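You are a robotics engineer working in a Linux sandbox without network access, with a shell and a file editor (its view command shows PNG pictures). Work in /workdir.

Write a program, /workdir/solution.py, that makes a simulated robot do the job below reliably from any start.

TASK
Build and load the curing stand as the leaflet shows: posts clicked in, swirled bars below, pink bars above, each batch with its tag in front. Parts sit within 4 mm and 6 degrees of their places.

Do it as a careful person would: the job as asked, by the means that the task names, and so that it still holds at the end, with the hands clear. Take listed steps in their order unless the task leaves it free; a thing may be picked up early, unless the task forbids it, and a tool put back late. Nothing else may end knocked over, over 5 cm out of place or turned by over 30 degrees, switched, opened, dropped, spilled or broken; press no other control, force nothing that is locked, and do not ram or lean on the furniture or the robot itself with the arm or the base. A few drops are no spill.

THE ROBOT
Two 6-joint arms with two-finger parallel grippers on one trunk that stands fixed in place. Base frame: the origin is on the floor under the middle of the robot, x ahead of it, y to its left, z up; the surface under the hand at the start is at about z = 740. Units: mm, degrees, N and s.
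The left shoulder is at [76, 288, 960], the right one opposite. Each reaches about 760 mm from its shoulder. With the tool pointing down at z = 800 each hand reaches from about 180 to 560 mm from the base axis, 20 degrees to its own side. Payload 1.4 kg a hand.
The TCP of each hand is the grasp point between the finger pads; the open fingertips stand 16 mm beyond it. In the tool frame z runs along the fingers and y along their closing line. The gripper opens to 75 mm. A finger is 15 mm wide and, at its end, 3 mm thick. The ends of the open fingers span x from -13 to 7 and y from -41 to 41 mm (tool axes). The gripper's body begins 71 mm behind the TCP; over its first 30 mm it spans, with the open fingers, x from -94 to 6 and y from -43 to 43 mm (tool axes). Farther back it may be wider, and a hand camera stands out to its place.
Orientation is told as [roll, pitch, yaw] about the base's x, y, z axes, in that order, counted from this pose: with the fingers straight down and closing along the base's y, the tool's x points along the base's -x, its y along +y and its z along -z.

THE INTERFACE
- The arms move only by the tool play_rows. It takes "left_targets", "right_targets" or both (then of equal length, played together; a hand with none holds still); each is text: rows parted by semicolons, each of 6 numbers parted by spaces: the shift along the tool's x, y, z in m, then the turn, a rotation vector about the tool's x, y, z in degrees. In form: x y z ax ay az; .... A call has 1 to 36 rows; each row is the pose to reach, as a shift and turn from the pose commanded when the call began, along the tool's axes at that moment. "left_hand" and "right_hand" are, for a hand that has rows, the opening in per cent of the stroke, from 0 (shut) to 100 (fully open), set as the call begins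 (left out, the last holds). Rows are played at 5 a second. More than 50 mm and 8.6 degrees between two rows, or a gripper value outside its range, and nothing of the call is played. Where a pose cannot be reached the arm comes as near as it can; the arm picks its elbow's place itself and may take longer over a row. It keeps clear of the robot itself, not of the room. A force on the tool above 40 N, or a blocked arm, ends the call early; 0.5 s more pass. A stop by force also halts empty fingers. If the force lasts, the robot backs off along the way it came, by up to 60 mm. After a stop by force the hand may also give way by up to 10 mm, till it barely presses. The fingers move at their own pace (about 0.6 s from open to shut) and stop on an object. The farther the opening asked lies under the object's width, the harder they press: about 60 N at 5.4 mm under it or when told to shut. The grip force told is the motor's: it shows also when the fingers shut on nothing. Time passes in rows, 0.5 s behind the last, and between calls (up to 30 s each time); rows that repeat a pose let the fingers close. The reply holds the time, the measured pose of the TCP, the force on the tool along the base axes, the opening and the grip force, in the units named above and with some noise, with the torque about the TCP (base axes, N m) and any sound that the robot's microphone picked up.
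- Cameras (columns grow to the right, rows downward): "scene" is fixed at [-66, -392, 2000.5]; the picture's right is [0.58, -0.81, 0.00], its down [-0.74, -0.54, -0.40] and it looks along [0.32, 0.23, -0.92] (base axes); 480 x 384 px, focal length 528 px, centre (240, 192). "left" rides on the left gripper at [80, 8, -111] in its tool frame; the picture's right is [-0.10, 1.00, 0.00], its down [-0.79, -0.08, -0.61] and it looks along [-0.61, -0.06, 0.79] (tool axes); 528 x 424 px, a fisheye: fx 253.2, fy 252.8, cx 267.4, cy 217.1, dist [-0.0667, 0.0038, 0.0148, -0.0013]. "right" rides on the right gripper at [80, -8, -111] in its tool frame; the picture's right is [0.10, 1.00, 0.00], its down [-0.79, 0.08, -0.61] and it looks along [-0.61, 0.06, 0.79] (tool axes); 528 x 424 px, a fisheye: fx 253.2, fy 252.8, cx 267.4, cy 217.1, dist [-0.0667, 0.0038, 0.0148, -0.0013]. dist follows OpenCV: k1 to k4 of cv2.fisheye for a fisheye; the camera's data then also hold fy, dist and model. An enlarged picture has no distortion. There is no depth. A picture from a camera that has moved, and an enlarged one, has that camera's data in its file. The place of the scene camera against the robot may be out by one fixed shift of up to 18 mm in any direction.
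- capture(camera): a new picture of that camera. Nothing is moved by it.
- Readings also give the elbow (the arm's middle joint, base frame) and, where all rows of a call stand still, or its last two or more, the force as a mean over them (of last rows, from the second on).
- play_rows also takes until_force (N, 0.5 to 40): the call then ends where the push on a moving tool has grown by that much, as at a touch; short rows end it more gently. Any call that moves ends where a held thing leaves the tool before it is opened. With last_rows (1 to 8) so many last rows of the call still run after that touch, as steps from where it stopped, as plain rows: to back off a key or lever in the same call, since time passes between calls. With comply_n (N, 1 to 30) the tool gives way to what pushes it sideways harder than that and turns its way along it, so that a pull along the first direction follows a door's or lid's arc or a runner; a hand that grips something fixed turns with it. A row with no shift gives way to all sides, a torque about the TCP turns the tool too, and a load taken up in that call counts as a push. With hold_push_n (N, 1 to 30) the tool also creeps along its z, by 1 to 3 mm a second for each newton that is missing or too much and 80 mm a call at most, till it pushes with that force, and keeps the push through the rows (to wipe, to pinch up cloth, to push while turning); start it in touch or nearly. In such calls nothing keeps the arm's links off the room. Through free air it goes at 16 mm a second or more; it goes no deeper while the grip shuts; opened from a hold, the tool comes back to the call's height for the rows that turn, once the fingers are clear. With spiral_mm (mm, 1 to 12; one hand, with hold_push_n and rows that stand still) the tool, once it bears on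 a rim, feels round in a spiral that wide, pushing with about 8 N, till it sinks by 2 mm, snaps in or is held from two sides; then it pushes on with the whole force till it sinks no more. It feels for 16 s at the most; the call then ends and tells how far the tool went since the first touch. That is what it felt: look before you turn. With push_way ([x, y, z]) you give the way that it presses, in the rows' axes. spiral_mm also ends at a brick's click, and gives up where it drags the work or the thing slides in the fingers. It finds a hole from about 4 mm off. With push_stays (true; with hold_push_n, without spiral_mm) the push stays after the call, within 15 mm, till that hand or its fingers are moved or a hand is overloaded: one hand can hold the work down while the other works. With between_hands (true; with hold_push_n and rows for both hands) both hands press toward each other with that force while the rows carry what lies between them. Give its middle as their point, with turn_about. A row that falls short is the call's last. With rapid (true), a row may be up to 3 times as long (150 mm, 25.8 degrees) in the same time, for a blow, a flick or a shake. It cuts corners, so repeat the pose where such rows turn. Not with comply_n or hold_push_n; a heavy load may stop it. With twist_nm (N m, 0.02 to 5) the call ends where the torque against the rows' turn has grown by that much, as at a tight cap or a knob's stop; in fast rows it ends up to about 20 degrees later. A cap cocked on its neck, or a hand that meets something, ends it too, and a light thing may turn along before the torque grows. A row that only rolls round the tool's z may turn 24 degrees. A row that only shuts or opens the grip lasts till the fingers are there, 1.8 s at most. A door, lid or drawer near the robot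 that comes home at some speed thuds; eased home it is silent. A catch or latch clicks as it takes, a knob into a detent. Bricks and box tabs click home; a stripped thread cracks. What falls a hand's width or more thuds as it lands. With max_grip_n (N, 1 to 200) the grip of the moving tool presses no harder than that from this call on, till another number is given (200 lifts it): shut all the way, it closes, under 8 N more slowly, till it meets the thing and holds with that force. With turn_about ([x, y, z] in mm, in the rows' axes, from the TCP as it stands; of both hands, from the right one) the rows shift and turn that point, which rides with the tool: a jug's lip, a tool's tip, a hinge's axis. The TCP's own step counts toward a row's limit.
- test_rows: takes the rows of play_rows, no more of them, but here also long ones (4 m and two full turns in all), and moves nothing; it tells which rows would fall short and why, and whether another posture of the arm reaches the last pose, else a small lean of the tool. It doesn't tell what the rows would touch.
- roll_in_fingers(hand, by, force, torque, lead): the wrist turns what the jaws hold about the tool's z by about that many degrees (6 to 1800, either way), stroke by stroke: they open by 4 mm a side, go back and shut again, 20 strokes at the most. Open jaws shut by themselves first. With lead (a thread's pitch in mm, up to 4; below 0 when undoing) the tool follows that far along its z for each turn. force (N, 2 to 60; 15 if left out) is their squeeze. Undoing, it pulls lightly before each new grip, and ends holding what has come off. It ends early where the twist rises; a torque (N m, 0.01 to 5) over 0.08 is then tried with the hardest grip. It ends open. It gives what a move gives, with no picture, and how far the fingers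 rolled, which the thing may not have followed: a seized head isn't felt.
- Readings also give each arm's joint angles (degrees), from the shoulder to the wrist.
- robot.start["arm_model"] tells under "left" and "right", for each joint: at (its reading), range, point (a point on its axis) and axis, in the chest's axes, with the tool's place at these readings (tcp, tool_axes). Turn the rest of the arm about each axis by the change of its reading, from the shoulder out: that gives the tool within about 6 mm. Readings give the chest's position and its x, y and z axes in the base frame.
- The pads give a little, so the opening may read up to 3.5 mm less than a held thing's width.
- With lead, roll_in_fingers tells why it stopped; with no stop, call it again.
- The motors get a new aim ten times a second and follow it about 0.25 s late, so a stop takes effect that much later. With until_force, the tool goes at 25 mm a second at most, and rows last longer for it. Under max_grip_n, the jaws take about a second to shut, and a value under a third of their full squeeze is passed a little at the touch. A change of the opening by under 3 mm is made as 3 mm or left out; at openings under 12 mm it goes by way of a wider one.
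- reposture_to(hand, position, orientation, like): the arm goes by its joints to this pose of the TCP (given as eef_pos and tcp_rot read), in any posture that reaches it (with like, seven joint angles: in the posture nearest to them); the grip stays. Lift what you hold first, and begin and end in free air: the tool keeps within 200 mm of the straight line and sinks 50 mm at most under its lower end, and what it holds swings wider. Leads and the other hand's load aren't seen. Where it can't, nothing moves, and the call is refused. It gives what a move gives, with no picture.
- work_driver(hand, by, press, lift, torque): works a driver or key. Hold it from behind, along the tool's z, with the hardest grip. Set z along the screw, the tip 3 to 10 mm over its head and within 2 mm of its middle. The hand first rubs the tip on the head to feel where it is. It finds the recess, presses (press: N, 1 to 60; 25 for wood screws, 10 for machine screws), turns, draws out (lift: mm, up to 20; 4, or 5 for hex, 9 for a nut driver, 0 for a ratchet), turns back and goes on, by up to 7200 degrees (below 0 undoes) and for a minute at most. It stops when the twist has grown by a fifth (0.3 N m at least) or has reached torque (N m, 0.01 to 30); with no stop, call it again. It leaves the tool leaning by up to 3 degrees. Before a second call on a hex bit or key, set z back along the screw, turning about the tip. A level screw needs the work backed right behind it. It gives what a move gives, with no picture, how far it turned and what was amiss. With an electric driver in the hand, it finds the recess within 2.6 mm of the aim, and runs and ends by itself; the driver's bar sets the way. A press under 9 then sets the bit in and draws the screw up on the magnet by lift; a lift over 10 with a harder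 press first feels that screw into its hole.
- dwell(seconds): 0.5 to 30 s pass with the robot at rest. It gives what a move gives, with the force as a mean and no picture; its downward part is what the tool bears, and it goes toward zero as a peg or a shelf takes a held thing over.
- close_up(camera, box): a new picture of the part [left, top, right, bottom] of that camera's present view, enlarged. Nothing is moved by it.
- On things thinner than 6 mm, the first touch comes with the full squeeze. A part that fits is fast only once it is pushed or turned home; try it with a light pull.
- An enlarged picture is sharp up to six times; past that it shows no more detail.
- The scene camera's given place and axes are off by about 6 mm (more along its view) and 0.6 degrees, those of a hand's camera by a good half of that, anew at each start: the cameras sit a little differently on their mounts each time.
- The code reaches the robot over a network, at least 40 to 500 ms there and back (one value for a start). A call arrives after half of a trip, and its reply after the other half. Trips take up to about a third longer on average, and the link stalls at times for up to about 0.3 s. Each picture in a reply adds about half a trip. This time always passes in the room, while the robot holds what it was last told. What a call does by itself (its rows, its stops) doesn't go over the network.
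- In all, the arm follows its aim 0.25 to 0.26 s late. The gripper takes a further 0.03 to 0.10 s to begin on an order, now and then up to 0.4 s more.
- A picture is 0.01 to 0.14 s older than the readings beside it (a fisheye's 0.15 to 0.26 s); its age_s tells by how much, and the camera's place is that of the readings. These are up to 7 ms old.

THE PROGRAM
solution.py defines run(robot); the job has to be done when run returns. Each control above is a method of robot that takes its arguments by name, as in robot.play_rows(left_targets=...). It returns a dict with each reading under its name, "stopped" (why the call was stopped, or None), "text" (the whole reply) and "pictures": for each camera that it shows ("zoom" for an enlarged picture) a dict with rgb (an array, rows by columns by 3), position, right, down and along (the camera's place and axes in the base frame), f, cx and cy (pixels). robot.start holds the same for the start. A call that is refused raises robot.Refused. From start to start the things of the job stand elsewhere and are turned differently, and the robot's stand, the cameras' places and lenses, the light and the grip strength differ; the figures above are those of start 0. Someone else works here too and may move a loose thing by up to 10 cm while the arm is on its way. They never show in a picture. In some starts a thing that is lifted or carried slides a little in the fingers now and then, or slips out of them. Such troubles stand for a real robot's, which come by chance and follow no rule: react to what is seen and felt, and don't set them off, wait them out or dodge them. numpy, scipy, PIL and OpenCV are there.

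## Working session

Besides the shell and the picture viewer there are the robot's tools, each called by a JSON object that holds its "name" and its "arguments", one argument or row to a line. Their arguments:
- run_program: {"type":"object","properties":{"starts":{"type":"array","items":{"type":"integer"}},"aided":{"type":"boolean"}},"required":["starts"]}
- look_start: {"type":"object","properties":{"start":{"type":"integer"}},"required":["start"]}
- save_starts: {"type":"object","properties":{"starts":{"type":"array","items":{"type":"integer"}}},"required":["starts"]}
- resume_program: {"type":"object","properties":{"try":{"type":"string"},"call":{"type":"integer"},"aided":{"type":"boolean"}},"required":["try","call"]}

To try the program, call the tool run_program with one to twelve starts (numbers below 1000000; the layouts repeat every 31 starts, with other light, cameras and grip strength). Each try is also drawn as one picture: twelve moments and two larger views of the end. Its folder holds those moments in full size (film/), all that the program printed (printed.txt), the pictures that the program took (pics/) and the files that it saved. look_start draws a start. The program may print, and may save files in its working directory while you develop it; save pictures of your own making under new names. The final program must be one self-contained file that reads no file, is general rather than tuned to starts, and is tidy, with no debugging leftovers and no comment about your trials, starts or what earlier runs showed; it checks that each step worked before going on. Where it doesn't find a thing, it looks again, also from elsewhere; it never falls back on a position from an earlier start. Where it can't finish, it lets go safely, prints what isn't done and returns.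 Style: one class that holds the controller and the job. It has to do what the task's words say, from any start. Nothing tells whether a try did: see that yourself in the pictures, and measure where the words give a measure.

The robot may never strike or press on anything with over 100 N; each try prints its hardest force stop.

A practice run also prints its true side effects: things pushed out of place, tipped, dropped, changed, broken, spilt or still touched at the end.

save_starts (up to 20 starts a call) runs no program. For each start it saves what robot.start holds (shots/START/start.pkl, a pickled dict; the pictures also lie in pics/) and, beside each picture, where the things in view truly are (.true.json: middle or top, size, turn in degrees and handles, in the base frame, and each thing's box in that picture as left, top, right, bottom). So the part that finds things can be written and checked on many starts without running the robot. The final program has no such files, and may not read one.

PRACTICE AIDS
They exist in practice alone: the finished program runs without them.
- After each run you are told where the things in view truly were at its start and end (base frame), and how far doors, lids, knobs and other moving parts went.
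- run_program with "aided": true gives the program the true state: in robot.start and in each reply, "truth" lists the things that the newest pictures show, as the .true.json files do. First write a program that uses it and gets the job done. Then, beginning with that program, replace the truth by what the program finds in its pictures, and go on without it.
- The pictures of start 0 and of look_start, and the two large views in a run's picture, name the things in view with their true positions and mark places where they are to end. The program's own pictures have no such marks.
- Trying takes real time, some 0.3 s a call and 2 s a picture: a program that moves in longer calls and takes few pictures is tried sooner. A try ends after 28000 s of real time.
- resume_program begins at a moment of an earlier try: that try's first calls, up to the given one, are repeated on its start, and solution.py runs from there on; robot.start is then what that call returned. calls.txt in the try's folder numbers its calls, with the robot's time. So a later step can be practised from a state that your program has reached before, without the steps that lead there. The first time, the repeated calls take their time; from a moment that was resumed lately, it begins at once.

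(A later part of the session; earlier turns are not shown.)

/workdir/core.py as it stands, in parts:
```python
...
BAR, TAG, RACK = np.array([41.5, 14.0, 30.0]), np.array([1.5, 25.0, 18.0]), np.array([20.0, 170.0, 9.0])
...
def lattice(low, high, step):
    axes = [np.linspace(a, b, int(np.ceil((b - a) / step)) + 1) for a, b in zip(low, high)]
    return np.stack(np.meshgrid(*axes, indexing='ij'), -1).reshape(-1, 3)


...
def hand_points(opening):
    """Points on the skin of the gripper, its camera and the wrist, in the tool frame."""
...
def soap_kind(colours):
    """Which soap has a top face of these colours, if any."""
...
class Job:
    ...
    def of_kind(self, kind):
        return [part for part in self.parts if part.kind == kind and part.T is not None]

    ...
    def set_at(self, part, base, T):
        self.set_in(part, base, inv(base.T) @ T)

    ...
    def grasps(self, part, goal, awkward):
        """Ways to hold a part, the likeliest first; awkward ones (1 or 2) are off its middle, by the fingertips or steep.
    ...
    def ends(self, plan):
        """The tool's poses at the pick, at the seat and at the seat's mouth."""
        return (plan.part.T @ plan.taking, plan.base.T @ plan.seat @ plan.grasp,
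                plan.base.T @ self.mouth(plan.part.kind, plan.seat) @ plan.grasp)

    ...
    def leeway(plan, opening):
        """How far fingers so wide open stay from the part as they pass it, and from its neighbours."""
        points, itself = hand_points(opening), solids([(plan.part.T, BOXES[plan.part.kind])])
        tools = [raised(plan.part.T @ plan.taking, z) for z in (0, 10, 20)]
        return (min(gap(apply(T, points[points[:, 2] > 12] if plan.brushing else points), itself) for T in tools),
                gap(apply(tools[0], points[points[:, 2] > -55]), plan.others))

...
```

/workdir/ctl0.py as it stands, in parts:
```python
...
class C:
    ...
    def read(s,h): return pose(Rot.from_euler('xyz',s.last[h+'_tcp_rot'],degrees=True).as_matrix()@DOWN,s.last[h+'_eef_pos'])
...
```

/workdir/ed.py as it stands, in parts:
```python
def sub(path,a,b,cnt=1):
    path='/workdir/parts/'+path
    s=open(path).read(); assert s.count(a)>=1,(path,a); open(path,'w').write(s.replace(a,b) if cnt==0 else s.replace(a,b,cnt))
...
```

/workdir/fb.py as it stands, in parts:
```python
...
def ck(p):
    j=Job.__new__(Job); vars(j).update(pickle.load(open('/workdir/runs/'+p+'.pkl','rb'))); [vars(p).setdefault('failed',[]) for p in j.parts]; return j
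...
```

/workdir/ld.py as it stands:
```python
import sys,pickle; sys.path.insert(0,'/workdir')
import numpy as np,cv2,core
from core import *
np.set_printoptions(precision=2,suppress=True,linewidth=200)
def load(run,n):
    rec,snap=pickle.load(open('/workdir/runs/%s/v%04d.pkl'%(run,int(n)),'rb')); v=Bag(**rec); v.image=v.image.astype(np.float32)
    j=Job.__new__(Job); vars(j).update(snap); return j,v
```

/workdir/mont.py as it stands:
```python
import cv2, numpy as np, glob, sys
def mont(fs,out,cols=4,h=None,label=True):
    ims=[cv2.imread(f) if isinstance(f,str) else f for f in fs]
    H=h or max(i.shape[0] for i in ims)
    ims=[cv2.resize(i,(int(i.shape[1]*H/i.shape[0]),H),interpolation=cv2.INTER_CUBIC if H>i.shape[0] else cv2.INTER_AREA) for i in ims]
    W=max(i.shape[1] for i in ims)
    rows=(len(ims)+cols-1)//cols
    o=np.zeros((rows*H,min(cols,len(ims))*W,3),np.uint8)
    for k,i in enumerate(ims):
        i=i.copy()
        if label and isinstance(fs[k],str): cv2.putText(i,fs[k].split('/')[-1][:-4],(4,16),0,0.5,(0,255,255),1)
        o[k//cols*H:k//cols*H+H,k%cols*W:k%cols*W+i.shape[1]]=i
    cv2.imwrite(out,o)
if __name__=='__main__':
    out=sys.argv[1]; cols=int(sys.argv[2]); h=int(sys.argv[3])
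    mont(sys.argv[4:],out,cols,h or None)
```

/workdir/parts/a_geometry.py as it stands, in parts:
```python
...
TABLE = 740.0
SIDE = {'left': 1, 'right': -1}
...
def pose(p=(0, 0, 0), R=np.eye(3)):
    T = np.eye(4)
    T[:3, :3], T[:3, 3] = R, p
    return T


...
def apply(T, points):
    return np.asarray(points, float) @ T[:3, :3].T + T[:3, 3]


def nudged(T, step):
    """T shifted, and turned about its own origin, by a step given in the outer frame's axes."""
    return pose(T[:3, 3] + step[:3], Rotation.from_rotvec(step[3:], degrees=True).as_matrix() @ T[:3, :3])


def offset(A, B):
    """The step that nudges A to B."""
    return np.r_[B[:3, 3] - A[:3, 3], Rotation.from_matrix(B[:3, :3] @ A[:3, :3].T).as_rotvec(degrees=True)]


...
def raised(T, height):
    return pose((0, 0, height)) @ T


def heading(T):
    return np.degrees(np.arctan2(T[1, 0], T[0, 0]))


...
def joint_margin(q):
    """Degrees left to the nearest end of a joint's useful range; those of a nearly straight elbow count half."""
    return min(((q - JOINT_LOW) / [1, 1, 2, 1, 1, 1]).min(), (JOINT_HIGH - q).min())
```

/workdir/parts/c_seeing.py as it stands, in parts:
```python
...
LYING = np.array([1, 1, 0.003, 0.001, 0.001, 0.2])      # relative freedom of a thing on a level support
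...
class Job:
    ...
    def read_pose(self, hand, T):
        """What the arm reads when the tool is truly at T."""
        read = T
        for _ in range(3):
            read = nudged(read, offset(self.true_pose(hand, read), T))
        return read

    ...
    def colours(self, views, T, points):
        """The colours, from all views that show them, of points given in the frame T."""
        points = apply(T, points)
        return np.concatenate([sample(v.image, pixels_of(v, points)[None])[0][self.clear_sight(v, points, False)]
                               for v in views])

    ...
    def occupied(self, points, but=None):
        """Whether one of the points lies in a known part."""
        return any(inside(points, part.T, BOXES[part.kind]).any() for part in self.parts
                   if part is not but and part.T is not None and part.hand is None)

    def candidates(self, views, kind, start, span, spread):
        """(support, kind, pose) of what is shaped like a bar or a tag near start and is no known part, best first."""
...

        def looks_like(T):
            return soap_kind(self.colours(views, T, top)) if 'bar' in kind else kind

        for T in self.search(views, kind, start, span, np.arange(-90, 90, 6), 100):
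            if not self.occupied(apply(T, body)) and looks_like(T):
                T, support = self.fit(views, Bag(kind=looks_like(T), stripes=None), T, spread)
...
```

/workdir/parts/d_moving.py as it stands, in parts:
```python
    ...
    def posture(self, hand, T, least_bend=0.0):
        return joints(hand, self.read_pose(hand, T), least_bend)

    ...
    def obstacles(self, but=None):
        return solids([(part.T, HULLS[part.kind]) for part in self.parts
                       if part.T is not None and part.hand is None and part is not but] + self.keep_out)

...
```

```bash
cd /workdir && cat parts/e_job.py
```

```text
    # ------------------------------------------------------------ finding the parts

    def look_from(self, hand, place, yaw=0.0, tilt=0.0, opening=None):
        """A view from a place, or from the nearest one toward the resting place that the arm reaches."""
        T = pose(place, tool_turn(yaw, tilt))
        for _ in range(40):
            if self.reaches(hand, T, 8):
                break
            T = nudged(T, np.r_[8 * unit((REST[hand][:3, 3] - T[:3, 3]) * [1, 1, 0]), 0, 0, 0])
        self.travel(hand, T, opening)
        return self.capture(hand)

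    def survey_shelves(self, hand):
        first = self.view_from(hand, self.robot.start['pictures'][hand])
        first.opening = self.robot.start[hand + '_opening']
        middle = 0.0 if self.bottom.T is None else self.bottom.T[1, 3]
        for x, y in ((340, 50), (320, -70), (320, 160), (400, 50), (270, 50)):
            view = self.look_from(hand, (x, middle + y * SIDE[hand], 985), opening=75)
            self.calibrate([first, view])
            self.adopt(view, self.find_shelves(view))
            if view.support.get('bottom shelf', 0) > 0.7 and self.green.T is not None:
                return
        raise Trouble('the shelves were not found')

    def survey_rack(self, hand):
        for x, y in ((45, 70), (20, 0), (60, 130)):
            view = self.look_from(hand, (*apply(self.bottom.T, (x, y * SIDE[hand], 0))[:2], 915), tilt=22)
            self.register(view)
            if self.rack.T is None and (guess := self.find_rack(view)):
                self.adopt(view, guess)
            if self.rack.T is not None:
                return view
        raise Trouble('the rack was not found')

    def survey_bars(self, kind, hand):
        """Looks along the table on the hand's side, and further afield while bars are missing."""
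        bars, views = [part for part in self.parts if part.kind == kind and not part.done], []
        for bar in bars:
            bar.T = bar.stripes = None
        for y, xs in ((215, (70, -60, -180)), (310, (-150, -30, 70)), (120, (100, -30, -160))):
            for x in xs:
                place = self.bottom.T[:2, 3] + (x, y * SIDE[hand])
                views.append(self.look_from(hand, (*place, 915 if y > 200 else 960), -80 * SIDE[hand], opening=75))
                self.register(views[-1])
            start = pose((410, self.bottom.T[1, 3] + (y + 35) * SIDE[hand], TABLE + BAR[2]))
            for support, seen, T in self.candidates(views, kind, start, (270, 150), 2.5 * LYING * [1, 1, 1, 1, 1, 5]):
                if bars and seen == kind and not self.occupied(apply(T, lattice(3 - BAR, BAR - 3, 12))):
                    self.note('bar', kind, support, T[:2, 3], heading(T))
                    self.set_at(bars.pop(), self.table, T)
            if not bars:
                return
        raise Trouble('a %s was not found' % kind, bars[0])

    def views_round(self, hand, place, distance):
        """Views toward a place and round it, from farther off or leaning where there is no room or reach above it."""
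        bearing = np.degrees(np.arctan2(*(place - shoulder(hand))[1::-1]))
        for x, y, turn in ((0, 0, 0), (0, 70, -45), (0, -70, 45), (70, 0, 0), (-70, 0, 0)):
            tools = (pose(place + (x, y, 0), tool_turn(bearing + turn, tilt)) @ pose((0, 0, -distance - more))
                     for more, tilt in product((0, 40, 80), (0, -10, 10, -20, 20, 30, 40, 50)))
            tool = next((T for T in tools if self.reaches(hand, T) and self.clearance(hand, T, hand_points(75), self.obstacles()) > 18), None)
            if tool is not None:
                self.travel(hand, tool, None if self.held(hand) else 75)
                yield self.look(hand)

    def refind_mark(self, mark, hand):
        """Looks for a shelf or the rack that has been moved or has fallen."""
        others = [other.T[:3, 3] for other in self.marks if other is not mark]
        levels = [TABLE + (RACK[2] if mark is self.rack else 0)]
        if mark is self.green and mark.T[2, 3] > TABLE + POST_BODY:
            levels.append(TABLE + SHELF_TOP + POST_BODY)
        for view in self.views_round(hand, mark.T[:3, 3], 235):
            if view.support.get(mark.kind, 0) < 0.75:
                trials = [T for z in levels for T in self.search([view], mark.kind, pose((*mark.T[:2, 3], z), rz(heading(mark.T))),
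                                                                 (200, 140), np.arange(-45, 46, 3), 14)]
                fits = [(*self.fit([view], mark, T, [4, 4, 3, 1.5, 1.5, 1.5]), T[2, 3]) for T in trials
                        if np.linalg.norm(others - T[:3, 3], axis=1).min() > 70]
                T, support, z = max(fits, key=lambda fit: fit[1] * len(self.showing(view, mark, fit[0])) ** 0.5, default=(None, 0, 0))
                self.note('refind', mark.kind, support, None if T is None else offset(mark.T, T))
                if support > 0.5:
                    mark.T = pose((*T[:2, 3], z), rz(heading(T)))
                    self.doubt(mark, 50 * LYING, afresh=True)
                    self.carry_along()
                    self.register(view, {mark.kind: T})
            if view.support.get(mark.kind, 0) >= 0.75:
                return
        raise Trouble('the %s was not found again' % mark.kind)

    def refind_part(self, part, hand):
        """Looks for a part that has been moved or has fallen: where it was, on the table and on the shelves."""
        if part.base is self.rack and len(part.failed) < 2:
            return self.refind_mark(self.rack, hand)
        last, views, foot, loose = part.T, [], part.style.foot, (2.5, 2.5, 4, 6, 4, 2.5)
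        home, seat = (part.base, part.seat) if part.base else part.origin
        part.T = part.stripes = None
        grounds = [] if part.kind == 'post' else [(self.table, TABLE + foot, (2.5, 2.5, 0.01, 0.01, 1, 2.5))]
        if 'bar' in part.kind:
            grounds += [(shelf, shelf.T[2, 3] + 12 + foot, loose) for shelf in (self.bottom, self.green)]
        for view in self.views_round(hand, np.r_[last[:2, 3], TABLE + foot], 160):
            views.append(view)
            if len(views) < 3:
                continue
            found = [(*self.fit(views, part, raised(home.T @ seat, z), loose), home) for z in (0, 6)]
            found += [(T, support - 0.08 * (base is not self.table), base) for base, z, spread in grounds
                      for support, kind, T in self.candidates(views, part.kind, pose((*last[:2, 3], z), rz(heading(last))), (150, 150), spread)
                      if kind == part.kind and (base is self.table or (np.abs(apply(inv(base.T), T[:3, 3])[:2]) < (57, 170)).all())]
            T, support, base = max(found, key=lambda item: item[1], default=(None, 0, None))
            self.note('refound', part.kind, support, None if T is None else offset(last, T))
            if support > PROOF[part.kind] + 0.05:
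                return self.set_at(part, base, T)
        if 'bar' not in part.kind:
            raise Trouble('the %s was not found again' % part.kind)
        self.survey_bars(part.kind, 'left' if part.kind == BATCH['left'] else 'right')

    def of_kind(self, kind):
        return [part for part in self.parts if part.kind == kind and part.T is not None]

    @staticmethod
    def set_in(part, base, seat):
        part.T, part.base, part.seat = base.T @ seat, base, seat

    def set_at(self, part, base, T):
        self.set_in(part, base, inv(base.T) @ T)

    def survey(self):
        rack_views = []
        self.rest()
        for hand in ('left', 'right'):
            self.survey_shelves(hand)
            rack_views.append(self.survey_rack(hand))
            if hand == 'left':
                self.pin_table()
                for y in RACK_POSTS:
                    self.set_in(self.new_part('post'), self.rack, pose((0, y, RACK[2] - 2)))
            for _ in POCKETS:
                self.new_part(BATCH[hand])
            self.survey_bars(BATCH[hand], hand)
        seats = [pose((0, y, 15)) for y in RACK_TAGS]
        face = lattice((-1.5, -20, 0), (-1.5, 20, 16), 4)
        seats.sort(key=lambda seat: np.median(self.colours(rack_views, self.rack.T @ seat, face) @ PINK[:3]))
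        for kind, seat in zip(('swirl tag', 'rose tag'), seats):
            self.set_in(self.new_part(kind), self.rack, seat)
        self.fence()

    def fence(self):
        """Keeps the hands off the leaflet, which leans back behind all the parts, and off the next workplace."""
        foot = max(self.rack.T[0, 3] + 50, *(part.T[0, 3] + 15 for part in self.parts))
        self.keep_out += [(pose((foot, self.bottom.T[1, 3], TABLE), ry(30)), np.array([((0, -300, 40), (60, 300, 330))], float)),
                         (pose(self.bottom.T[:3, 3]), np.array([((-260, -700, 0), (200, -415, 70))], float))]
```

```bash
cd /workdir && for s in 79 42 50; do echo == $s; grep -n -B3 -A7 SHORT runs/045_start$s/log.txt | grep -v pulse | cut -c1-260 | head -60; done
```

```text
== 79
1017-718 1433 plan pink bar 14 left turn 180 0 tilt 35.00 lean -21 at [-31.0 0.00 22.0] open 44 spare 0.50 [3.6 20.0] J3 55.23
1018-718 1433 CHECKPOINT pink_bar
1019-719 1443 glide right [2.16 1.73 -2.12 0.27 -0.56 0.08] q [-21.8 7.4 98.4 69.6 0.57 24.5] [-0.19 0.07 -0.44 0.76 -0.43 0.15] [-1.00 -1.00 1.00 -1.00 1.00 1.00]
1020:721 1453 SHORT 10 ["n: row 5 (row 5: the arm would meet the robot's body; short by 15.0 mm and 0.0 degrees)"]
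1021:722 1454 SHORT 5 ["n: row 1 (row 1: the arm would meet the robot's body; short by 26.0 mm and 1.0 degrees)"]
1022:723 1455 SHORT 4 ["n: row 1 (row 1: the arm would meet the robot's body; short by 29.0 mm and 1.0 degrees)"]
1023:724 1456 SHORT 3 ["n: row 1 (row 1: the arm would meet the robot's body; short by 30.0 mm and 1.0 degrees)"]
1024:725 1457 SHORT 2 ["n: row 1 (row 1: the arm would meet the robot's body; short by 31.0 mm and 1.0 degrees)"]
1025-725 1457 glide left [-0.89 3.7 42.8 0.68 -0.09 0.11] q [-68.3 58.1 55.2 41.3 -31.5 -19.0] [0.01 1.98 6.2 -8.9 -0.41 0.01] [-1.00 1.00 1.00 -1.00 -1.00 1.00]
1026-726 1457 look left [183.7 -227.0 875.7] jump [-0.12 2.33 -2.81 0.25 0.07 0.32] p0.87
1027-726 1457 follow pink bar 14 [-1.69 -1.98 0.32 -0.02 0.02 0.12] 0.87
1028-726 1457 TROUBLE no arm reaches
1029-726 1457 CHECKPOINT trouble
1030:727 1462 SHORT 17 ["n: row 1 (row 1: the arm would meet the robot's body; short by 10.0 mm and 1.0 degrees)"]
1031-728 1466 glide left [-1.00 2.45 -15.3 1.45 0.81 -0.08] q [-68.3 57.2 36.7 61.3 -31.1 -19.0] [-0.03 -1.00 -1.36 0.61 0.25 0.00] [0.00 1.00 -1.00 1.00 0.00 0.00]
1032-729 1466 look left [182.3 -224.6 905.8] jump [-0.38 -0.13 0.15 0.04 0.07 -0.00] p0.89
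1033-729 1466 TROUBLE no arm reaches
1034-729 1466 CHECKPOINT trouble
1035-730 1472 glide left [-1.08 2.59 -15.1 1.46 0.67 -0.06] q [-68.3 59.4 32.4 65.2 -31.4 -19.1] [-0.06 -0.39 -2.44 1.26 0.09 0.05] [0.00 1.00 -1.00 1.00 0.00 0.00]
1036-731 1472 look left [181.0 -221.9 906.0] jump [-0.17 0.01 0.09 -0.02 -0.00 -0.00] p0.89
1037-731 1472 TROUBLE no arm reaches
== 42
246-161 336 plan swirled bar 7 right turn 180 0 tilt 35.00 lean 17 at [0.00 0.00 22.0] open 48 spare 2 [6.6 20.0] J3 47.46
247-161 336 CHECKPOINT swirled_bar
248-162 346 glide left [-0.70 -1.51 2.07 -0.54 0.51 -0.33] q [21.3 8.4 97.2 71.0 0.37 -24.6] [0.04 -0.42 0.90 -1.23 0.27 0.19] [1.00 -1.00 1.00 1.00 -1.00 -1.00]
249:165 357 SHORT 9 ["an: row 4 (row 4: the arm would meet the robot's body; short by 13.0 mm and 0.0 degrees)"]
250:166 358 SHORT 5 ["an: row 1 (row 1: the arm would meet the robot's body; short by 29.0 mm and 1.0 degrees)"]
251:167 359 SHORT 4 ["an: row 1 (row 1: the arm would meet the robot's body; short by 33.0 mm and 1.0 degrees)"]
252:168 360 SHORT 3 ["an: row 1 (row 1: the arm would meet the robot's body; short by 36.0 mm and 1.0 degrees)"]
253:169 361 SHORT 2 ["an: row 1 (row 1: the arm would meet the robot's body; short by 35.0 mm and 1.0 degrees)"]
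254-169 361 glide right [-5.1 -11.3 50.7 -1.34 0.15 -0.05] q [68.9 62.7 47.5 43.9 28.8 15.7] [-0.18 3.9 4.6 -9.7 0.50 0.11] [-1.00 1.00 1.00 -1.00 1.00 -1.00]
255-170 361 look right [175.4 246.7 881.8] jump [-0.21 -1.62 -4.9 -0.20 0.10 0.11] g1.00
256-170 361 follow swirled bar 7 [-0.20 3.7 -0.16 -0.00 0.16 0.22] 0.84
257-170 361 plan swirled bar 7 right turn 180 0 tilt 35.00 lean 17 at [-20.0 0.00 22.0] open 52 spare 2 [8.5 20.0] J3 55.32
258-171 366 glide right [-0.24 3.4 -30.9 -0.27 1.07 0.35] q [68.1 58.0 55.3 40.9 29.3 16.5] [0.10 -4.0 0.32 2.93 -1.01 -0.01] [-1.00 1.00 1.00 -1.00 1.00 1.00]
259-172 366 look right [180.9 247.6 804.1] jump [-1.11 1.43 0.70 0.25 -0.41 0.21] g1.00
260-172 366 follow swirled bar 7 [-0.32 1.48 -0.09 0.09 -0.08 -0.97] 0.91
--
953-675 1267 down [0.71 0.25 0.37 0.08 0.09 -0.09] [8.2 12.4 0.40]
954-676 1267 grip pink bar [-0.24 -0.05 0.06 -0.02 0.05 -0.03] 0.97
955-676 1267 seen [-0.17 0.81 0.20 0.05 0.13 -0.11]
956:677 1270 SHORT 2 ["an: row 1 (row 1: the arm can't take that pose from this posture; short by 0.0 mm and 3.0 degrees)"]
957-678 1274 glide right [6.6 -1.41 17.6 0.02 -0.11 -0.20] q [52.1 54.5 36.3 68.4 -25.7 -45.5] [0.66 -7.4 18.6 -10.9 -0.06 -0.40] [0.00 1.00 -1.00 1.00 0.00 0.00]
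958-679 1274 look right [416.9 113.7 958.5] jump [-0.15 1.45 1.61 0.01 -0.08 -0.09] g0.94
959-679 1274 result pink bar [0.32 0.68 -0.06 -0.17 -0.44 0.57] 0.98
960-679 1274 plan pink bar 14 right turn 0 0 tilt 28.00 lean 0 at [0.00 0.00 13.0] open 52 spare 8 [12.0 17.7] J3 132.03
961-679 1274 CHECKPOINT pink_bar
962:680 1277 SHORT 36 ["an: row 1 (row 1: the arm can't take that pose from this posture; short by 39.0 mm and 3.0 degrees)"]
963-682 1289 glide right [-0.71 -5.3 -1.54 -1.10 1.04 0.22] q [1.37 9.5 132.0 33.0 27.5 74.2] [0.47 -0.97 1.03 -1.45 1.09 -0.81] [-1.00 1.00 1.00 -1.00 1.00 1.00]
964-683 1289 look right [333.5 -253.7 825.7] jump [2.57 -2.74 -1.14 0.08 0.11 -0.10] b0.30 r1.00
965-683 1289 follow pink bar 14 [0.97 2.91 -0.14 0.29 -0.10 -0.06] 0.98
966-683 1289 follow pink bar 17 [1.22 -0.38 -0.61 0.13 -0.12 -0.40] 0.94
969-685 1292 trim right 7.3y* 1.3y 1.0x [-1.45 -0.44 1.84 -0.27 -0.19 0.18] st [-0.08 0.23 -0.03 -0.12 0.07 -0.15]
== 50
160-107 235 down [1.26 1.04 0.27 -0.05 -0.14 0.09] [9.0 -12.2 -2.20]
161-108 235 grip swirled bar [0.11 0.05 -0.02 0.03 -0.05 -0.01] 0.87
162-108 235 seen [1.53 0.80 0.06 0.03 -0.19 -0.02]
163:109 238 SHORT 2 ["n: row 1 (row 1: the arm can't take that pose from this posture; short by 0.0 mm and 4.0 degrees)"]
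164-110 241 glide left [8.9 -6.6 18.1 -0.02 -0.02 0.00] q [-47.4 59.8 50.1 47.7 27.7 43.2] [-0.21 -4.3 12.4 -8.0 0.09 0.25] [0.00 -1.00 -1.00 1.00 0.00 0.00]
165-111 241 look left [473.0 -102.8 852.2] jump [-0.96 -0.08 -1.00 0.05 0.07 0.08] b0.98 r0.98
166-111 241 result swirled bar [1.11 1.47 -0.18 -0.14 -2.18 -0.29] 0.88
167-111 241 plan swirled bar 8 left turn 180 0 tilt 28.00 lean 0 at [0.00 0.00 13.0] open 38 spare 8 [5.0 4.0] J3 90.16
168-111 241 CHECKPOINT swirled_bar
169:112 243 SHORT 33 ["n: row 1 (row 1: the arm can't take that pose from this posture; short by 3.0 mm and 0.0 degrees)"]
170-113 250 glide left [-9.1 13.5 -6.4 2.74 3.3 -0.47] q [-11.6 37.1 90.2 50.8 -26.6 -82.1] [-0.73 -1.65 1.36 -4.1 -2.04 1.36] [1.00 1.00 1.00 -1.00 -1.00 -1.00]
171-114 250 look left [451.3 181.3 823.2] jump [2.90 -0.09 2.40 -0.10 -0.32 0.23] b1.00 g0.85 r1.00
172-114 250 follow swirled bar 8 [-0.76 -0.46 -0.37 0.02 0.04 -0.29] 0.86
173-114 250 follow swirled bar 7 [-0.80 -0.62 -0.27 -0.01 0.01 -0.37] 0.94
174-114 250 plan swirled bar 8 left turn 180 0 tilt 28.00 lean 0 at [0.00 0.00 13.0] open 36 spare 8 [4.0 4.9] J3 90.79
175-115 253 glide left [-0.47 1.27 -1.23 0.53 0.64 0.21] q [-11.8 37.2 90.8 50.7 -26.6 -82.5] [-0.01 -0.52 0.69 -0.70 -0.45 -0.24] [-1.00 -1.00 1.00 -1.00 -1.00 1.00]
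176-116 253 look left [456.5 169.8 825.6] jump [0.53 1.53 -0.53 0.15 0.15 0.16] b1.00 g0.89 r1.00
```

```bash
cd /workdir && sed -n 128,166p runs/045_start50/log.txt | cut -c1-230; sed -n 100,114p runs/045_start50/calls.txt; cat lg.sh
```

```text
85 196 trim left 2.3y* 1.6y* 1.1x* 0.4x [0.63 -0.28 0.58 -0.12 -0.09 0.22] st [0.07 -0.11 -0.04 -0.03 0.11 0.03]
86 199 glide left [1.12 -0.14 2.45 -0.08 -0.26 0.07] q [-8.5 28.7 119.2 25.7 -33.3 -75.6] [-0.06 0.39 0.13 -0.22 0.09 -0.00] [0.00 1.00 1.00 -1.00 0.00 0.00]
87 200   pulse [0.00 0.34 0.00 0.00 0.00 -0.27] [0.10 0.10 0.00 0.00 0.00 0.00]
88 202   pulse [-0.18 0.26 0.19 0.00 0.00 0.00] [-0.20 0.00 0.20 0.00 0.00 0.00]
88 202 trim left 1.8x* 2.4x* 0.9y [0.24 -0.92 1.61 -0.21 -0.19 0.18] st [0.06 0.09 -0.04 -0.03 0.11 0.13]
88 202 at grasp [0.18 -0.93 1.67 -0.23 -0.18 0.17]
89 205 closed 27.80 25.80
90 205 look left [393.9 183.2 785.8] jump [-0.55 -0.56 -0.21 -0.04 0.03 -0.13] b0.87 g0.90
91 205 foot 1.04 0.16
92 208 glide left [1.23 0.02 0.49 -0.15 -0.15 0.06] q [-8.4 25.8 118.0 30.0 -33.2 -75.8] [-0.09 -0.06 0.17 0.10 0.12 -0.03] [1.00 -1.00 -1.00 1.00 1.00 -1.00]
94 219 glide left [-0.34 -0.77 2.94 -0.02 -0.18 -0.05] q [-47.7 60.8 54.3 42.5 27.6 43.4] [0.15 0.35 0.07 -0.14 -0.09 0.03] [-1.00 1.00 1.00 -1.00 1.00 1.00]
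95 219 look left [463.5 -96.6 812.2] jump [-0.96 0.25 -3.4 0.02 0.04 -0.22] b0.96 r1.00
95 219 grip swirled bar [-0.45 0.03 0.11 -0.01 0.08 0.00] 0.86
95 219 miss [4.3 -2.35 -5.6 0.01 0.05 0.31]
96 221   pulse [0.18 1.01 -0.61 -0.48 0.00 0.00] [0.30 1.80 -1.00 -0.30 0.00 -0.10]
97 222   pulse [0.00 -0.36 -0.28 0.30 0.00 0.18] [0.00 0.00 -0.80 0.60 0.00 0.20]
98 224   pulse [0.00 0.00 0.00 0.25 -0.24 0.11] [0.10 0.10 -0.20 0.70 -0.10 0.20]
99 225   pulse [0.00 0.00 0.00 -0.21 -0.29 0.13] [0.00 0.00 0.10 -0.30 -0.40 0.10]
99 225 trim left 4.8x* 1.9z* 1.4x 2.4y 0.8z [-0.38 0.22 -1.92 -0.18 0.64 0.07] st [0.01 0.09 -0.24 -0.19 0.13 0.10]
100 225 look left [464.3 -99.1 804.0] jump [-1.93 -1.72 -0.62 0.06 0.01 -0.14] b0.96 r1.00
100 225 grip swirled bar [-0.07 -0.01 -0.01 -0.11 0.05 0.00] 0.87
100 225 miss [2.65 2.29 2.57 0.22 -0.74 0.07]
101 227   pulse [0.00 -0.19 0.00 -0.20 0.59 -0.29] [0.00 -0.10 0.00 -0.30 0.70 -0.60]
101 227 trim left 3.3y* 0.6z [-0.71 0.19 -1.60 0.36 0.14 -0.27] st [0.01 0.13 -0.24 -0.23 0.08 0.00]
102 227 look left [466.3 -97.8 804.9] jump [-0.15 -0.30 0.06 0.06 -0.01 -0.05] b0.96 r1.00
102 227 grip swirled bar [0.13 0.06 -0.01 0.11 -0.08 0.01] 0.90
102 227 miss [0.24 -0.06 1.50 -0.53 -0.04 0.29]
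104 230 grip swirled bar [-0.15 0.01 0.01 0.03 0.09 0.05] 0.87
104 230 in [-0.05 -0.87 -2.72 0.72 0.11 -0.27] seen [0.51 -0.81 -2.02 0.61 0.16 -0.22] [-1.70 0.30 0.90]
106 232 grip swirled bar [0.12 -0.06 -0.02 -0.03 -0.07 0.08] 0.86
106 232 in [-1.32 0.11 -8.1 1.12 0.43 -0.20] seen [-0.50 0.61 -7.5 1.01 0.44 -0.15] [-3.2 4.0 0.70]
107 235 glide left [1.17 1.07 2.21 -0.04 -0.13 0.09] q [-47.4 62.5 54.8 40.4 27.6 43.3] [-0.19 0.28 0.04 -0.13 -0.01 0.14] [1.00 -1.00 1.00 -1.00 -1.00 1.00]
107 235 down [1.26 1.04 0.27 -0.05 -0.14 0.09] [9.0 -12.2 -2.20]
108 235 grip swirled bar [0.11 0.05 -0.02 0.03 -0.05 -0.01] 0.87
108 235 seen [1.53 0.80 0.06 0.03 -0.19 -0.02]
109 238 SHORT 2 ["n: row 1 (row 1: the arm can't take that pose from this posture; short by 0.0 mm and 4.0 degrees)"]
110 241 glide left [8.9 -6.6 18.1 -0.02 -0.02 0.00] q [-47.4 59.8 50.1 47.7 27.7 43.2] [-0.21 -4.3 12.4 -8.0 0.09 0.25] [0.00 -1.00 -1.00 1.00 0.00 0.00]
111 241 look left [473.0 -102.8 852.2] jump [-0.96 -0.08 -1.00 0.05 0.07 0.08] b0.98 r0.98
111 241 result swirled bar [1.11 1.47 -0.18 -0.14 -2.18 -0.29] 0.88
100 225.4 s capture
101 227.3 s play_rows
102 227.6 s capture
103 230.0 s play_rows
104 230.3 s capture
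105 232.5 s play_rows
106 232.8 s capture
107 235.2 s play_rows
108 235.5 s capture
109 238.2 s play_rows
110 241.4 s play_rows
111 241.7 s capture
112 243.2 s play_rows
113 250.3 s play_rows
114 250.7 s capture
#!/bin/sh
# lg.sh run [from] [to] : compact log
awk -v a=${2:-0} -v b=${3:-99999} '($1~/^[0-9]+$/) && $1>=a && $1<=b' $1/log.txt | grep -v -E "${X:- glide | pulse | look |CHECKPOINT}" | sed -e 's/\([ [-]\)0\.\([0-9]\)/\1.\2/g' | cut -c1-${W:-200}
```

```bash
cd /workdir && grep -E " plan | bar pink|TROUBLE|drawn|closed" runs/045_start79/log.txt | cut -c1-200 | tail -42; cat fb.py dryck.py; ls runs/045_start79 | grep ck | tr '\n' ' '
```

```text
197 375 closed 27.90 27.40
213 402 plan swirled bar 10 left turn 0 0 tilt 10.00 lean 0 at [0.00 0.00 13.0] open 52 spare 8 [12.0 20.0] J3 54.30
221 424 closed 27.50 27.10
240 453 plan swirled bar 8 left turn 180 0 tilt 20.00 lean 17 at [0.00 0.00 22.0] open 44 spare 2 [5.3 20.0] J3 141.95
248 476 closed 27.90 26.60
249 480 drawn 30 27.90
251 485 TROUBLE the fingers have no good hold of the swirled bar
260 518 plan swirled bar 8 left turn 0 0 tilt 0.00 lean -7 at [0.00 0.00 13.0] open 41 spare 8 [4.4 20.0] J3 148.27
270 556 closed 27.90 26.90
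293 592 plan swirl tag 19 left turn 0 0 tilt 20.00 lean -6 at [0.00 0.00 13.0] open 60 spare 8 [3.8 3.0] J3 64.61
299 607 closed 50.30 11.90
333 652 plan rose tag 20 right turn 0 0 tilt 30.00 lean 0 at [0.00 -15.0 13.0] open 23 spare 8 [10.0 5.6] J3 50.09
344 684 closed 2.40 25.90
363 717 plan post 6 left turn -20.28 -18.98 tilt 22.00 lean 0 at [0.00 0.00 68.0] open 32 spare 8 [5.5 7.3] J3 44.09
371 743 closed 14.60 54.60
413 810 plan post 3 right turn 27.83 17.07 tilt 29.00 lean 0 at [0.00 0.00 68.0] open 40 spare 8 [8.1 6.8] J3 54.63
422 836 closed 14.60 54.30
448 886 plan post 5 left turn -25.06 -23.53 tilt 29.00 lean 0 at [0.00 0.00 68.0] open 36 spare 8 [6.9 7.5] J3 53.42
463 920 closed 14.60 53.50
492 971 plan post 4 right turn 32.24 21.07 tilt 36.00 lean 0 at [0.00 0.00 68.0] open 40 spare 8 [8.0 20.0] J3 60.23
504 1002 closed 15.00 54.10
530 1055 plan green shelf 1 left turn 0 0 tilt 5.00 lean 0 at [0.00 48.0 14.0] open 26 spare 2 [5.0 4.2] J3 118.88
547 1093 closed 16.00 53.90
565 1124 plan pink bar 13 left turn 0 0 tilt 35.00 lean 0 at [0.00 0.00 13.0] open 44 spare 8 [8.0 8.9] J3 55.39
575 1148 closed 27.90 27.30
590 1175 plan pink bar 15 right turn 0 0 tilt 35.00 lean 0 at [0.00 0.00 13.0] open 48 spare 8 [10.0 9.4] J3 132.32
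602 1207 closed 27.90 25.60
633 1259 plan pink bar 18 right turn 0 0 tilt 28.00 lean 0 at [0.00 0.00 13.0] open 41 spare 8 [6.4 7.7] J3 114.23
640 1280 closed 27.90 26.50
661 1319 plan pink bar 16 right turn 180 0 tilt 20.00 lean 0 at [0.00 0.00 13.0] open 52 spare 8 [12.0 16.9] J3 100.72
673 1347 closed 27.90 25.80
689 1377 plan pink bar 17 right turn 0 0 tilt 10.00 lean 7 at [0.00 0.00 13.0] open 52 spare 8 [9.4 20.0] J3 82.42
699 1401 closed 27.90 25.90
718 1433 plan pink bar 14 left turn 180 0 tilt 35.00 lean -21 at [-31.0 0.00 22.0] open 44 spare 0.50 [3.6 20.0] J3 55.23
726 1457 TROUBLE no arm reaches
729 1466 TROUBLE no arm reaches
731 1472 TROUBLE no arm reaches
732 1472 TROUBLE no arm reaches
733 1472 TROUBLE no arm reaches
734 1472 TROUBLE no arm reaches
735 1472 TROUBLE no arm reaches
736 1472 TROUBLE no arm reaches
import sys,pickle,time; sys.path.insert(0,'/workdir')
from ld import *
def ck(p):
    j=Job.__new__(Job); vars(j).update(pickle.load(open('/workdir/runs/'+p+'.pkl','rb'))); [vars(p).setdefault('failed',[]) for p in j.parts]; return j
if __name__=='__main__':
  for p,kind in (('039_start99/ck0664_trouble','pink bar'),('039_start95/ck0164_swirled_bar','swirled bar')):
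    j=ck(p); log=[]; j.note=lambda *w: log.append(w)
    bar=[b for b in j.of_kind(kind) if not b.done][0]; T0=bar.T.copy(); print(p,T0[:3,3],heading(T0))
    for h in SIDE: print(h,offset(j.read_pose(h,pose(T0[:3,3],DOWN)),pose(T0[:3,3],DOWN)))
    for yaw in (-110,-90,-70):
        out=[]
        for x in (173,177,181,186):
            j.set_at(bar,j.table,pose((x,*T0[1:3,3]),rz(yaw))); t=time.time()
            pl=j.next_bar(j.green if kind=='pink bar' else j.bottom,kind)
            w=log[-1] if pl else None
            out.append('%d:'%x+('%s t%.0f l%d %s o%d s%.1f'%(w[3][0],w[8],w[10],w[12].round(),w[14],w[16]) if pl else 'NONE')+' (%.0fs)'%(time.time()-t))
        print(yaw,' | '.join(out),flush=True)
"""planner dry run from the first checkpoint of real runs"""
import glob,sys,time
from fb import *
def go(run):
    f=sorted(glob.glob('/workdir/runs/%s/ck*_swirled_bar.pkl'%run))[0]; j=ck(f[14:-4]); out=[]; last=[]
    for p in j.parts: p.style=STYLES.get(p.kind); vars(p).setdefault('origin',None)
    j.note=lambda *w: last.append(w)
    def transfer(planner):
        pl=planner()
        if pl is None: out.append('NONE'); raise KeyError
        w=last[-1]; lee=w[17]
        out.append('%s%s%s t%.0f l%d o%d s%g %.0f/%.0f J%.0f'%(pl.part.kind[0].upper() if 'tag' in pl.part.kind else pl.part.kind[:2],'' ,pl.hand[0],w[8],w[10],w[14],w[16],lee[0],lee[1],w[19]) if w[16]<8 or w[19]<45 or min(lee)<5.5 or len(sys.argv)==2 else '.')
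        j.set_in(pl.part,pl.base,pl.seat); pl.part.done=pl.base is not j.table
    j.transfer=transfer; j.rest=lambda:None; t=time.time()
    try: j.build()
    except KeyError: pass
    print(run[4:],int(run.split('start')[1])%31,'(%.0fs)'%(time.time()-t),' | '.join(out).replace('. | ','.'),flush=True)
for r in sys.argv[1:]: go(r)
ck0025_swirled_bar.pkl ck0129_swirled_bar.pkl ck0162_swirled_bar.pkl ck0189_swirled_bar.pkl ck0213_swirled_bar.pkl ck0240_swirled_bar.pkl ck0251_trouble.pkl ck0260_swirled_bar.pkl ck0293_swirl_tag.pkl ck0333_rose_tag.pkl ck0363_post.pkl ck0413_post.pkl ck0448_post.pkl ck0492_post.pkl ck0530_green_shelf.pkl ck0565_pink_bar.pkl ck0590_pink_bar.pkl ck0633_pink_bar.pkl ck0661_pink_bar.pkl ck0689_pink_bar.pkl ck0718_pink_bar.pkl ck0726_trouble.pkl ck0729_trouble.pkl ck0731_trouble.pkl ck0732_trouble.pkl ck0733_trouble.pkl ck0734_trouble.pkl ck0735_trouble.pkl ck0736_trouble.pkl ck0739_end.pkl 
```

```bash
cd /workdir && cat > t79.py <<'EOF'
from fb import *
np.set_printoptions(precision=1,suppress=True,linewidth=200)
j=ck('045_start79/ck0718_pink_bar')
for p in j.parts:
    if 'bar' in p.kind and not p.done: print(p.kind,p.number,p.T[:3,3],heading(p.T))
print('bottom',j.bottom.T[:3,3],heading(j.bottom.T))
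bar=[b for b in j.of_kind('pink bar') if not b.done][0]
for h in SIDE: print(h,'read-true',offset(pose(bar.T[:3,3],DOWN),j.read_pose(h,pose(bar.T[:3,3],DOWN))))
j.note=lambda *w:None
seat=pose((0,POCKETS[0],POCKET_FLOOR+BAR[2]))
others=j.obstacles(bar); out=[]
for awk in (1,2):
  for hand,turn,et,grasp,lean in j.grasps(bar,j.green.T@seat,awk):
    if hand!='right': continue
    pad=apply(grasp,PAD); pivot=pad-(0,0,14*(awk==2))
    leaning = nudged(pose(pivot), np.r_[0, 0, 0, lean * np.cross(grasp[:3, 1], [0, 0, 1])]) @ pose(-pivot)
    plan = Bag(hand=hand, part=bar, base=j.green, seat=seat, turn=pose(R=rz(turn)), grasp=grasp,taking=pose(R=rz(turn)) @ leaning @ grasp, spare=0.5, others=others, brushing=awk==2)
    pick=j.ends(plan)[0]
    q=j.posture(hand,pick)
    for op in (36,41,44):
        g=min(gap(apply(j.read_pose(hand,raised(pick,z)),hand_points(op)),ROBOT) for z in (0,15,30))
        out.append((min(g,j.leeway(plan,op)[0]-2,joint_margin(q)-2),g,j.leeway(plan,op)[0],joint_margin(q),op,turn,round(np.degrees(np.arcsin(grasp[:3, 2] @ np.cross(grasp[:3, 1], [0, 0, 1])))),lean,pad,q))
out.sort(key=lambda r:-r[0])
for r in out[:12]: print(*[np.round(x,1) for x in r])
EOF
python3 t79.py
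```

```text
pink bar 14 [ 171.4 -269.2  770.4] 78.91317867040057
bottom [453.9  13.7 740.1] 2.489051934725481
left read-true [ 9.  -5.7  3.3 -1.2 -2.7 -0.2]
right read-true [12.3  6.4 -2.2  1.3 -3.9  2.8]
1.6 1.6 3.7 21.4 41 0 0 21 [31.  0. 22.] [ 25.9  11.1 143.6  38.7  12.7  57.7]
1.1 1.8 3.1 26.0 41 0 -10 21 [31.  0. 22.] [ 32.5  17.1 139.   42.2   6.8  52.4]
0.5 0.5 3.4 4.4 41 180 10 -21 [-31.   0.  22.] [  14.     7.8  147.3   43.9   -0.8 -110.6]
0.4 0.4 4.5 26.0 44 0 -10 21 [31.  0. 22.] [ 32.5  17.1 139.   42.2   6.8  52.4]
0.2 0.2 5.1 21.4 44 0 0 21 [31.  0. 22.] [ 25.9  11.1 143.6  38.7  12.7  57.7]
0.1 0.1 3.1 24.2 41 0 -10 21 [20.  0. 22.] [ 30.3  16.  140.8  41.8   6.   54.4]
-0.1 -0.1 3.4 17.3 41 0 10 21 [31.  0. 22.] [ 18.3   6.5 147.7  36.   19.2  63.9]
-0.2 -0.2 3.7 20.0 41 0 0 21 [20.  0. 22.] [ 23.4  10.1 145.   38.8  11.9  60.2]
-0.4 -0.4 4.8 4.4 44 180 10 -21 [-31.   0.  22.] [  14.     7.8  147.3   43.9   -0.8 -110.6]
-0.6 -0.6 1.5 23.3 36 0 -10 17 [31.  0. 22.] [ 34.6  13.9 141.7  39.6   5.   49.4]
-0.6 3.9 1.4 21.4 36 0 0 21 [31.  0. 22.] [ 25.9  11.1 143.6  38.7  12.7  57.7]
-0.6 2.1 1.4 20.0 36 0 0 21 [20.  0. 22.] [ 23.4  10.1 145.   38.8  11.9  60.2]
```

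```bash
cd /workdir && ls shots | tr '\n' ' '; python3 - <<'EOF'
import json,glob
import numpy as np
for s in sorted(map(int,[d.split('/')[-1] for d in glob.glob('/workdir/shots/*')])):
    f=glob.glob('/workdir/shots/%d/pics/*scene*.true.json'%s)
    if not f: continue
    d=json.load(open(f[0])); d=d if isinstance(d,list) else d.get('things',d)
    if s==0: print(str(d)[:700])
    break
EOF
```

```text
0 1 2 3 4 5 6 7 8 9 [{'name': 'bottom slatted shelf', 'centre': [408.0, -118.0, 748.0], 'size': [340.0, 131.0, 17.0], 'yaw': -92.0, 'tilt': 0, 'foot_top_z': [740.0, 757.0], 'box': [191, 141, 322, 249]}, {'name': 'green-ended shelf', 'centre': [243.0, -127.0, 748.0], 'size': [340.0, 131.0, 17.0], 'yaw': -93.0, 'tilt': 0, 'foot_top_z': [740.0, 757.0], 'box': [154, 187, 289, 305]}, {'name': 'swirled soap bar', 'centre': [209.0, 144.0, 770.0], 'size': [83.0, 60.0, 28.0], 'yaw': -111.0, 'tilt': 90, 'foot_top_z': [740.0, 800.0], 'box': [110, 174, 139, 213]}, {'name': 'swirled soap bar', 'centre': [273.0, 133.0, 770.0], 'size': [83.0, 60.0, 28.0], 'yaw': -90.0, 'tilt': 90, 'foot_top_z': [740.0, 800.0], 'box': [127, 16
```

```bash
cd /workdir && cat ld.py; sh lg.sh runs/045_start48 0 40 | cut -c1-150; python3 mont.py v/m.jpg 3 420 runs/045_start48/o0021.jpg runs/045_start48/o0023.jpg runs/045_start48/o0025.jpg runs/045_start48/o0027.jpg runs/045_start48/o0029.jpg runs/045_start48/o0031.jpg
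```

```text
import sys,pickle; sys.path.insert(0,'/workdir')
import numpy as np,cv2,core
from core import *
np.set_printoptions(precision=2,suppress=True,linewidth=200)
def load(run,n):
    rec,snap=pickle.load(open('/workdir/runs/%s/v%04d.pkl'%(run,int(n)),'rb')); v=Bag(**rec); v.image=v.image.astype(np.float32)
    j=Job.__new__(Job); vars(j).update(snap); return j,v
12 30 bar swirled bar .95 [458.3 279.5] -90.62
12 30 bar swirled bar .95 [384.7 284.6] -72.29
12 30 bar swirled bar .92 [548.4 278.9] 57.67
12 30 bar swirled bar .89 [267.3 271.0] -81.44
12 30 bar swirled bar .87 [184.9 283.0] -79.53
12 30 bar swirled bar .86 [324.8 281.3] -94.13
25 67 bar pink bar .93 [171.0 -267.5] 78.98
31 79 bar pink bar .96 [380.6 -248.6] -83.21
31 79 bar pink bar .87 [260.1 -249.3] 80.46
31 79 bar pink bar .87 [323.9 -246.8] -91.19
37 93 GIVEUP a pink bar was not found
```

View /workdir/v/m.jpg

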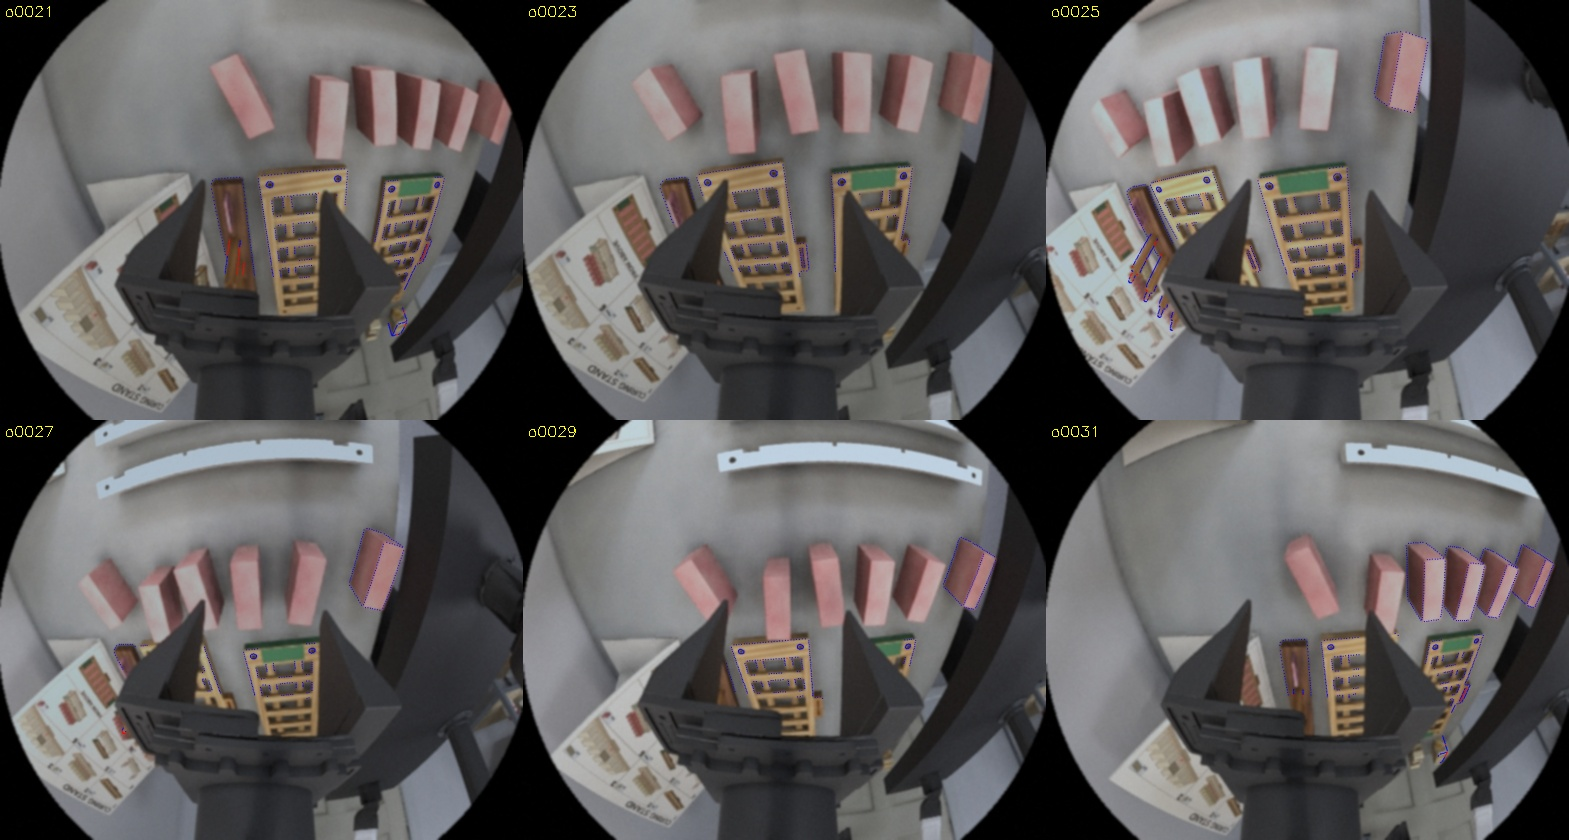

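```bash
cd /workdir && cp -r parts parts_bak8 && cat ed.py && cat > e20.py <<'EOF'
from ed import *
sub(C,"""        def looks_like(T):
            return soap_kind(self.colours(views, T, top)) if 'bar' in kind else kind
""","""        def looks_like(T):
            \"\"\"Each view has a vote, since glare may bleach a bar's top in one of them.\"\"\"
            votes = Counter(filter(None, (soap_kind(self.colours([view], T, top)) for view in views))) if 'bar' in kind else [kind]
            return max(votes, key=lambda seen: votes[seen] if 'bar' in kind else 0, default=None)
""")
EOF
cat > t48.py <<'EOF'
from ld import *
import glob,re,time
def survey(run):
    L=open('/workdir/runs/%s/log.txt'%run).read().split('\n'); out=[]
    for kind,hand in (('swirled bar','left'),('pink bar','right')):
        ns=[int(l.split()[0]) for l in L if ' bar '+kind in l]
        if not ns: continue
        n=ns[0]; vs=sorted(int(f[-8:-4]) for f in glob.glob('/workdir/runs/%s/v0*.pkl'%run)); vs=[k for k in vs if k<=n][-3:]
        views=[load(run,k)[1] for k in vs]; j=load(run,vs[-1])[0]
        for p in j.parts:
            if p.kind==kind: p.T=None
        start = pose((410, j.bottom.T[1, 3] + 250 * SIDE[hand], TABLE + BAR[2])); t=time.time()
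        got=[]; bars=[p for p in j.parts if p.kind==kind]; other=[]
        for s,k,T in j.candidates(views,kind,start,(270,150),2.5*LYING*[1,1,1,1,1,5]):
            if not j.occupied(apply(T, lattice(3 - BAR, BAR - 3, 12))):
                if k==kind and bars: j.set_at(bars.pop(),j.table,T); got.append('%.2f'%s)
                else: other.append('%s %.2f (%.0f %.0f)'%(k[:2],s,T[0,3],T[1,3]))
        out.append('%s %d %s %s %.0fs'%(kind[:2],len(got),' '.join(got),other,time.time()-t))
    print(run,' | '.join(out),flush=True)
for r in sys.argv[1:]: survey(r)
EOF
python3 t48.py 045_start48 045_start47
```

```text
def sub(path,a,b,cnt=1):
    path='/workdir/parts/'+path
    s=open(path).read(); assert s.count(a)>=1,(path,a); open(path,'w').write(s.replace(a,b) if cnt==0 else s.replace(a,b,cnt))
def between(path,a,b,new):
    path='/workdir/parts/'+path
    s=open(path).read(); i=s.index(a); k=s.index(b,i) if b else len(s); open(path,'w').write(s[:i]+new+s[k:])
A,B,C,D,E,F='a_geometry.py b_models.py c_seeing.py d_moving.py e_job.py f_job.py'.split()
045_start48 sw 4 0.87 0.87 0.87 0.79 [] 2s | pi 1 0.93 [] 2s
045_start47 sw 4 0.94 0.84 0.82 0.79 [] 2s | pi 6 0.94 0.91 0.89 0.88 0.83 0.82 [] 3s
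```

```bash
cd /workdir && ls runs/045_start48/v0*.pkl | tr '\n' ' '; sh lg.sh runs/045_start48 0 14 | head -3; grep " look " runs/045_start48/log.txt | head -8 | cut -c1-150
```

```text
runs/045_start48/v0002.pkl runs/045_start48/v0004.pkl runs/045_start48/v0006.pkl runs/045_start48/v0008.pkl runs/045_start48/v0010.pkl runs/045_start48/v0012.pkl runs/045_start48/v0015.pkl runs/045_start48/v0017.pkl runs/045_start48/v0019.pkl runs/045_start48/v0021.pkl runs/045_start48/v0023.pkl runs/045_start48/v0025.pkl runs/045_start48/v0027.pkl runs/045_start48/v0029.pkl runs/045_start48/v0031.pkl runs/045_start48/v0033.pkl runs/045_start48/v0035.pkl runs/045_start48/v0037.pkl 12 30 bar swirled bar .95 [458.3 279.5] -90.62
12 30 bar swirled bar .95 [384.7 284.6] -72.29
12 30 bar swirled bar .92 [548.4 278.9] 57.67
4 10 look left [317.8 181.6 987.6] jump [-6.4 -3.4 2.23 -1.51 1.77 0.17] b1.00 g1.00
6 17 look left [498.1 82.5 912.9] jump [-0.82 -0.62 -3.1 -0.21 0.44 0.45] b1.00
6 17 look left [498.2 82.4 912.9] jump [0.12 -0.05 0.02 0.00 -0.03 -0.00] b1.00 r0.86
8 24 look left [502.1 248.7 916.9] jump [-1.70 -0.62 1.41 -0.18 -0.07 0.34] b1.00 g0.99 r1.00
10 27 look left [395.1 231.1 911.9] jump [-1.17 0.94 -0.61 -0.08 0.40 0.38] b1.00 g1.00 r0.71
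12 30 look left [277.0 227.7 915.5] jump [0.30 -0.92 -0.26 0.08 0.28 -0.13] b1.00 g1.00 r0.86
15 44 look right [311.1 -199.0 987.4] jump [-12.3 -9.9 3.4 -1.81 3.6 -1.92] g1.00
17 48 look right [313.6 -72.3 980.6] jump [-2.12 -4.3 -2.69 -0.79 1.00 -0.39] b1.00 g1.00 r1.00
```

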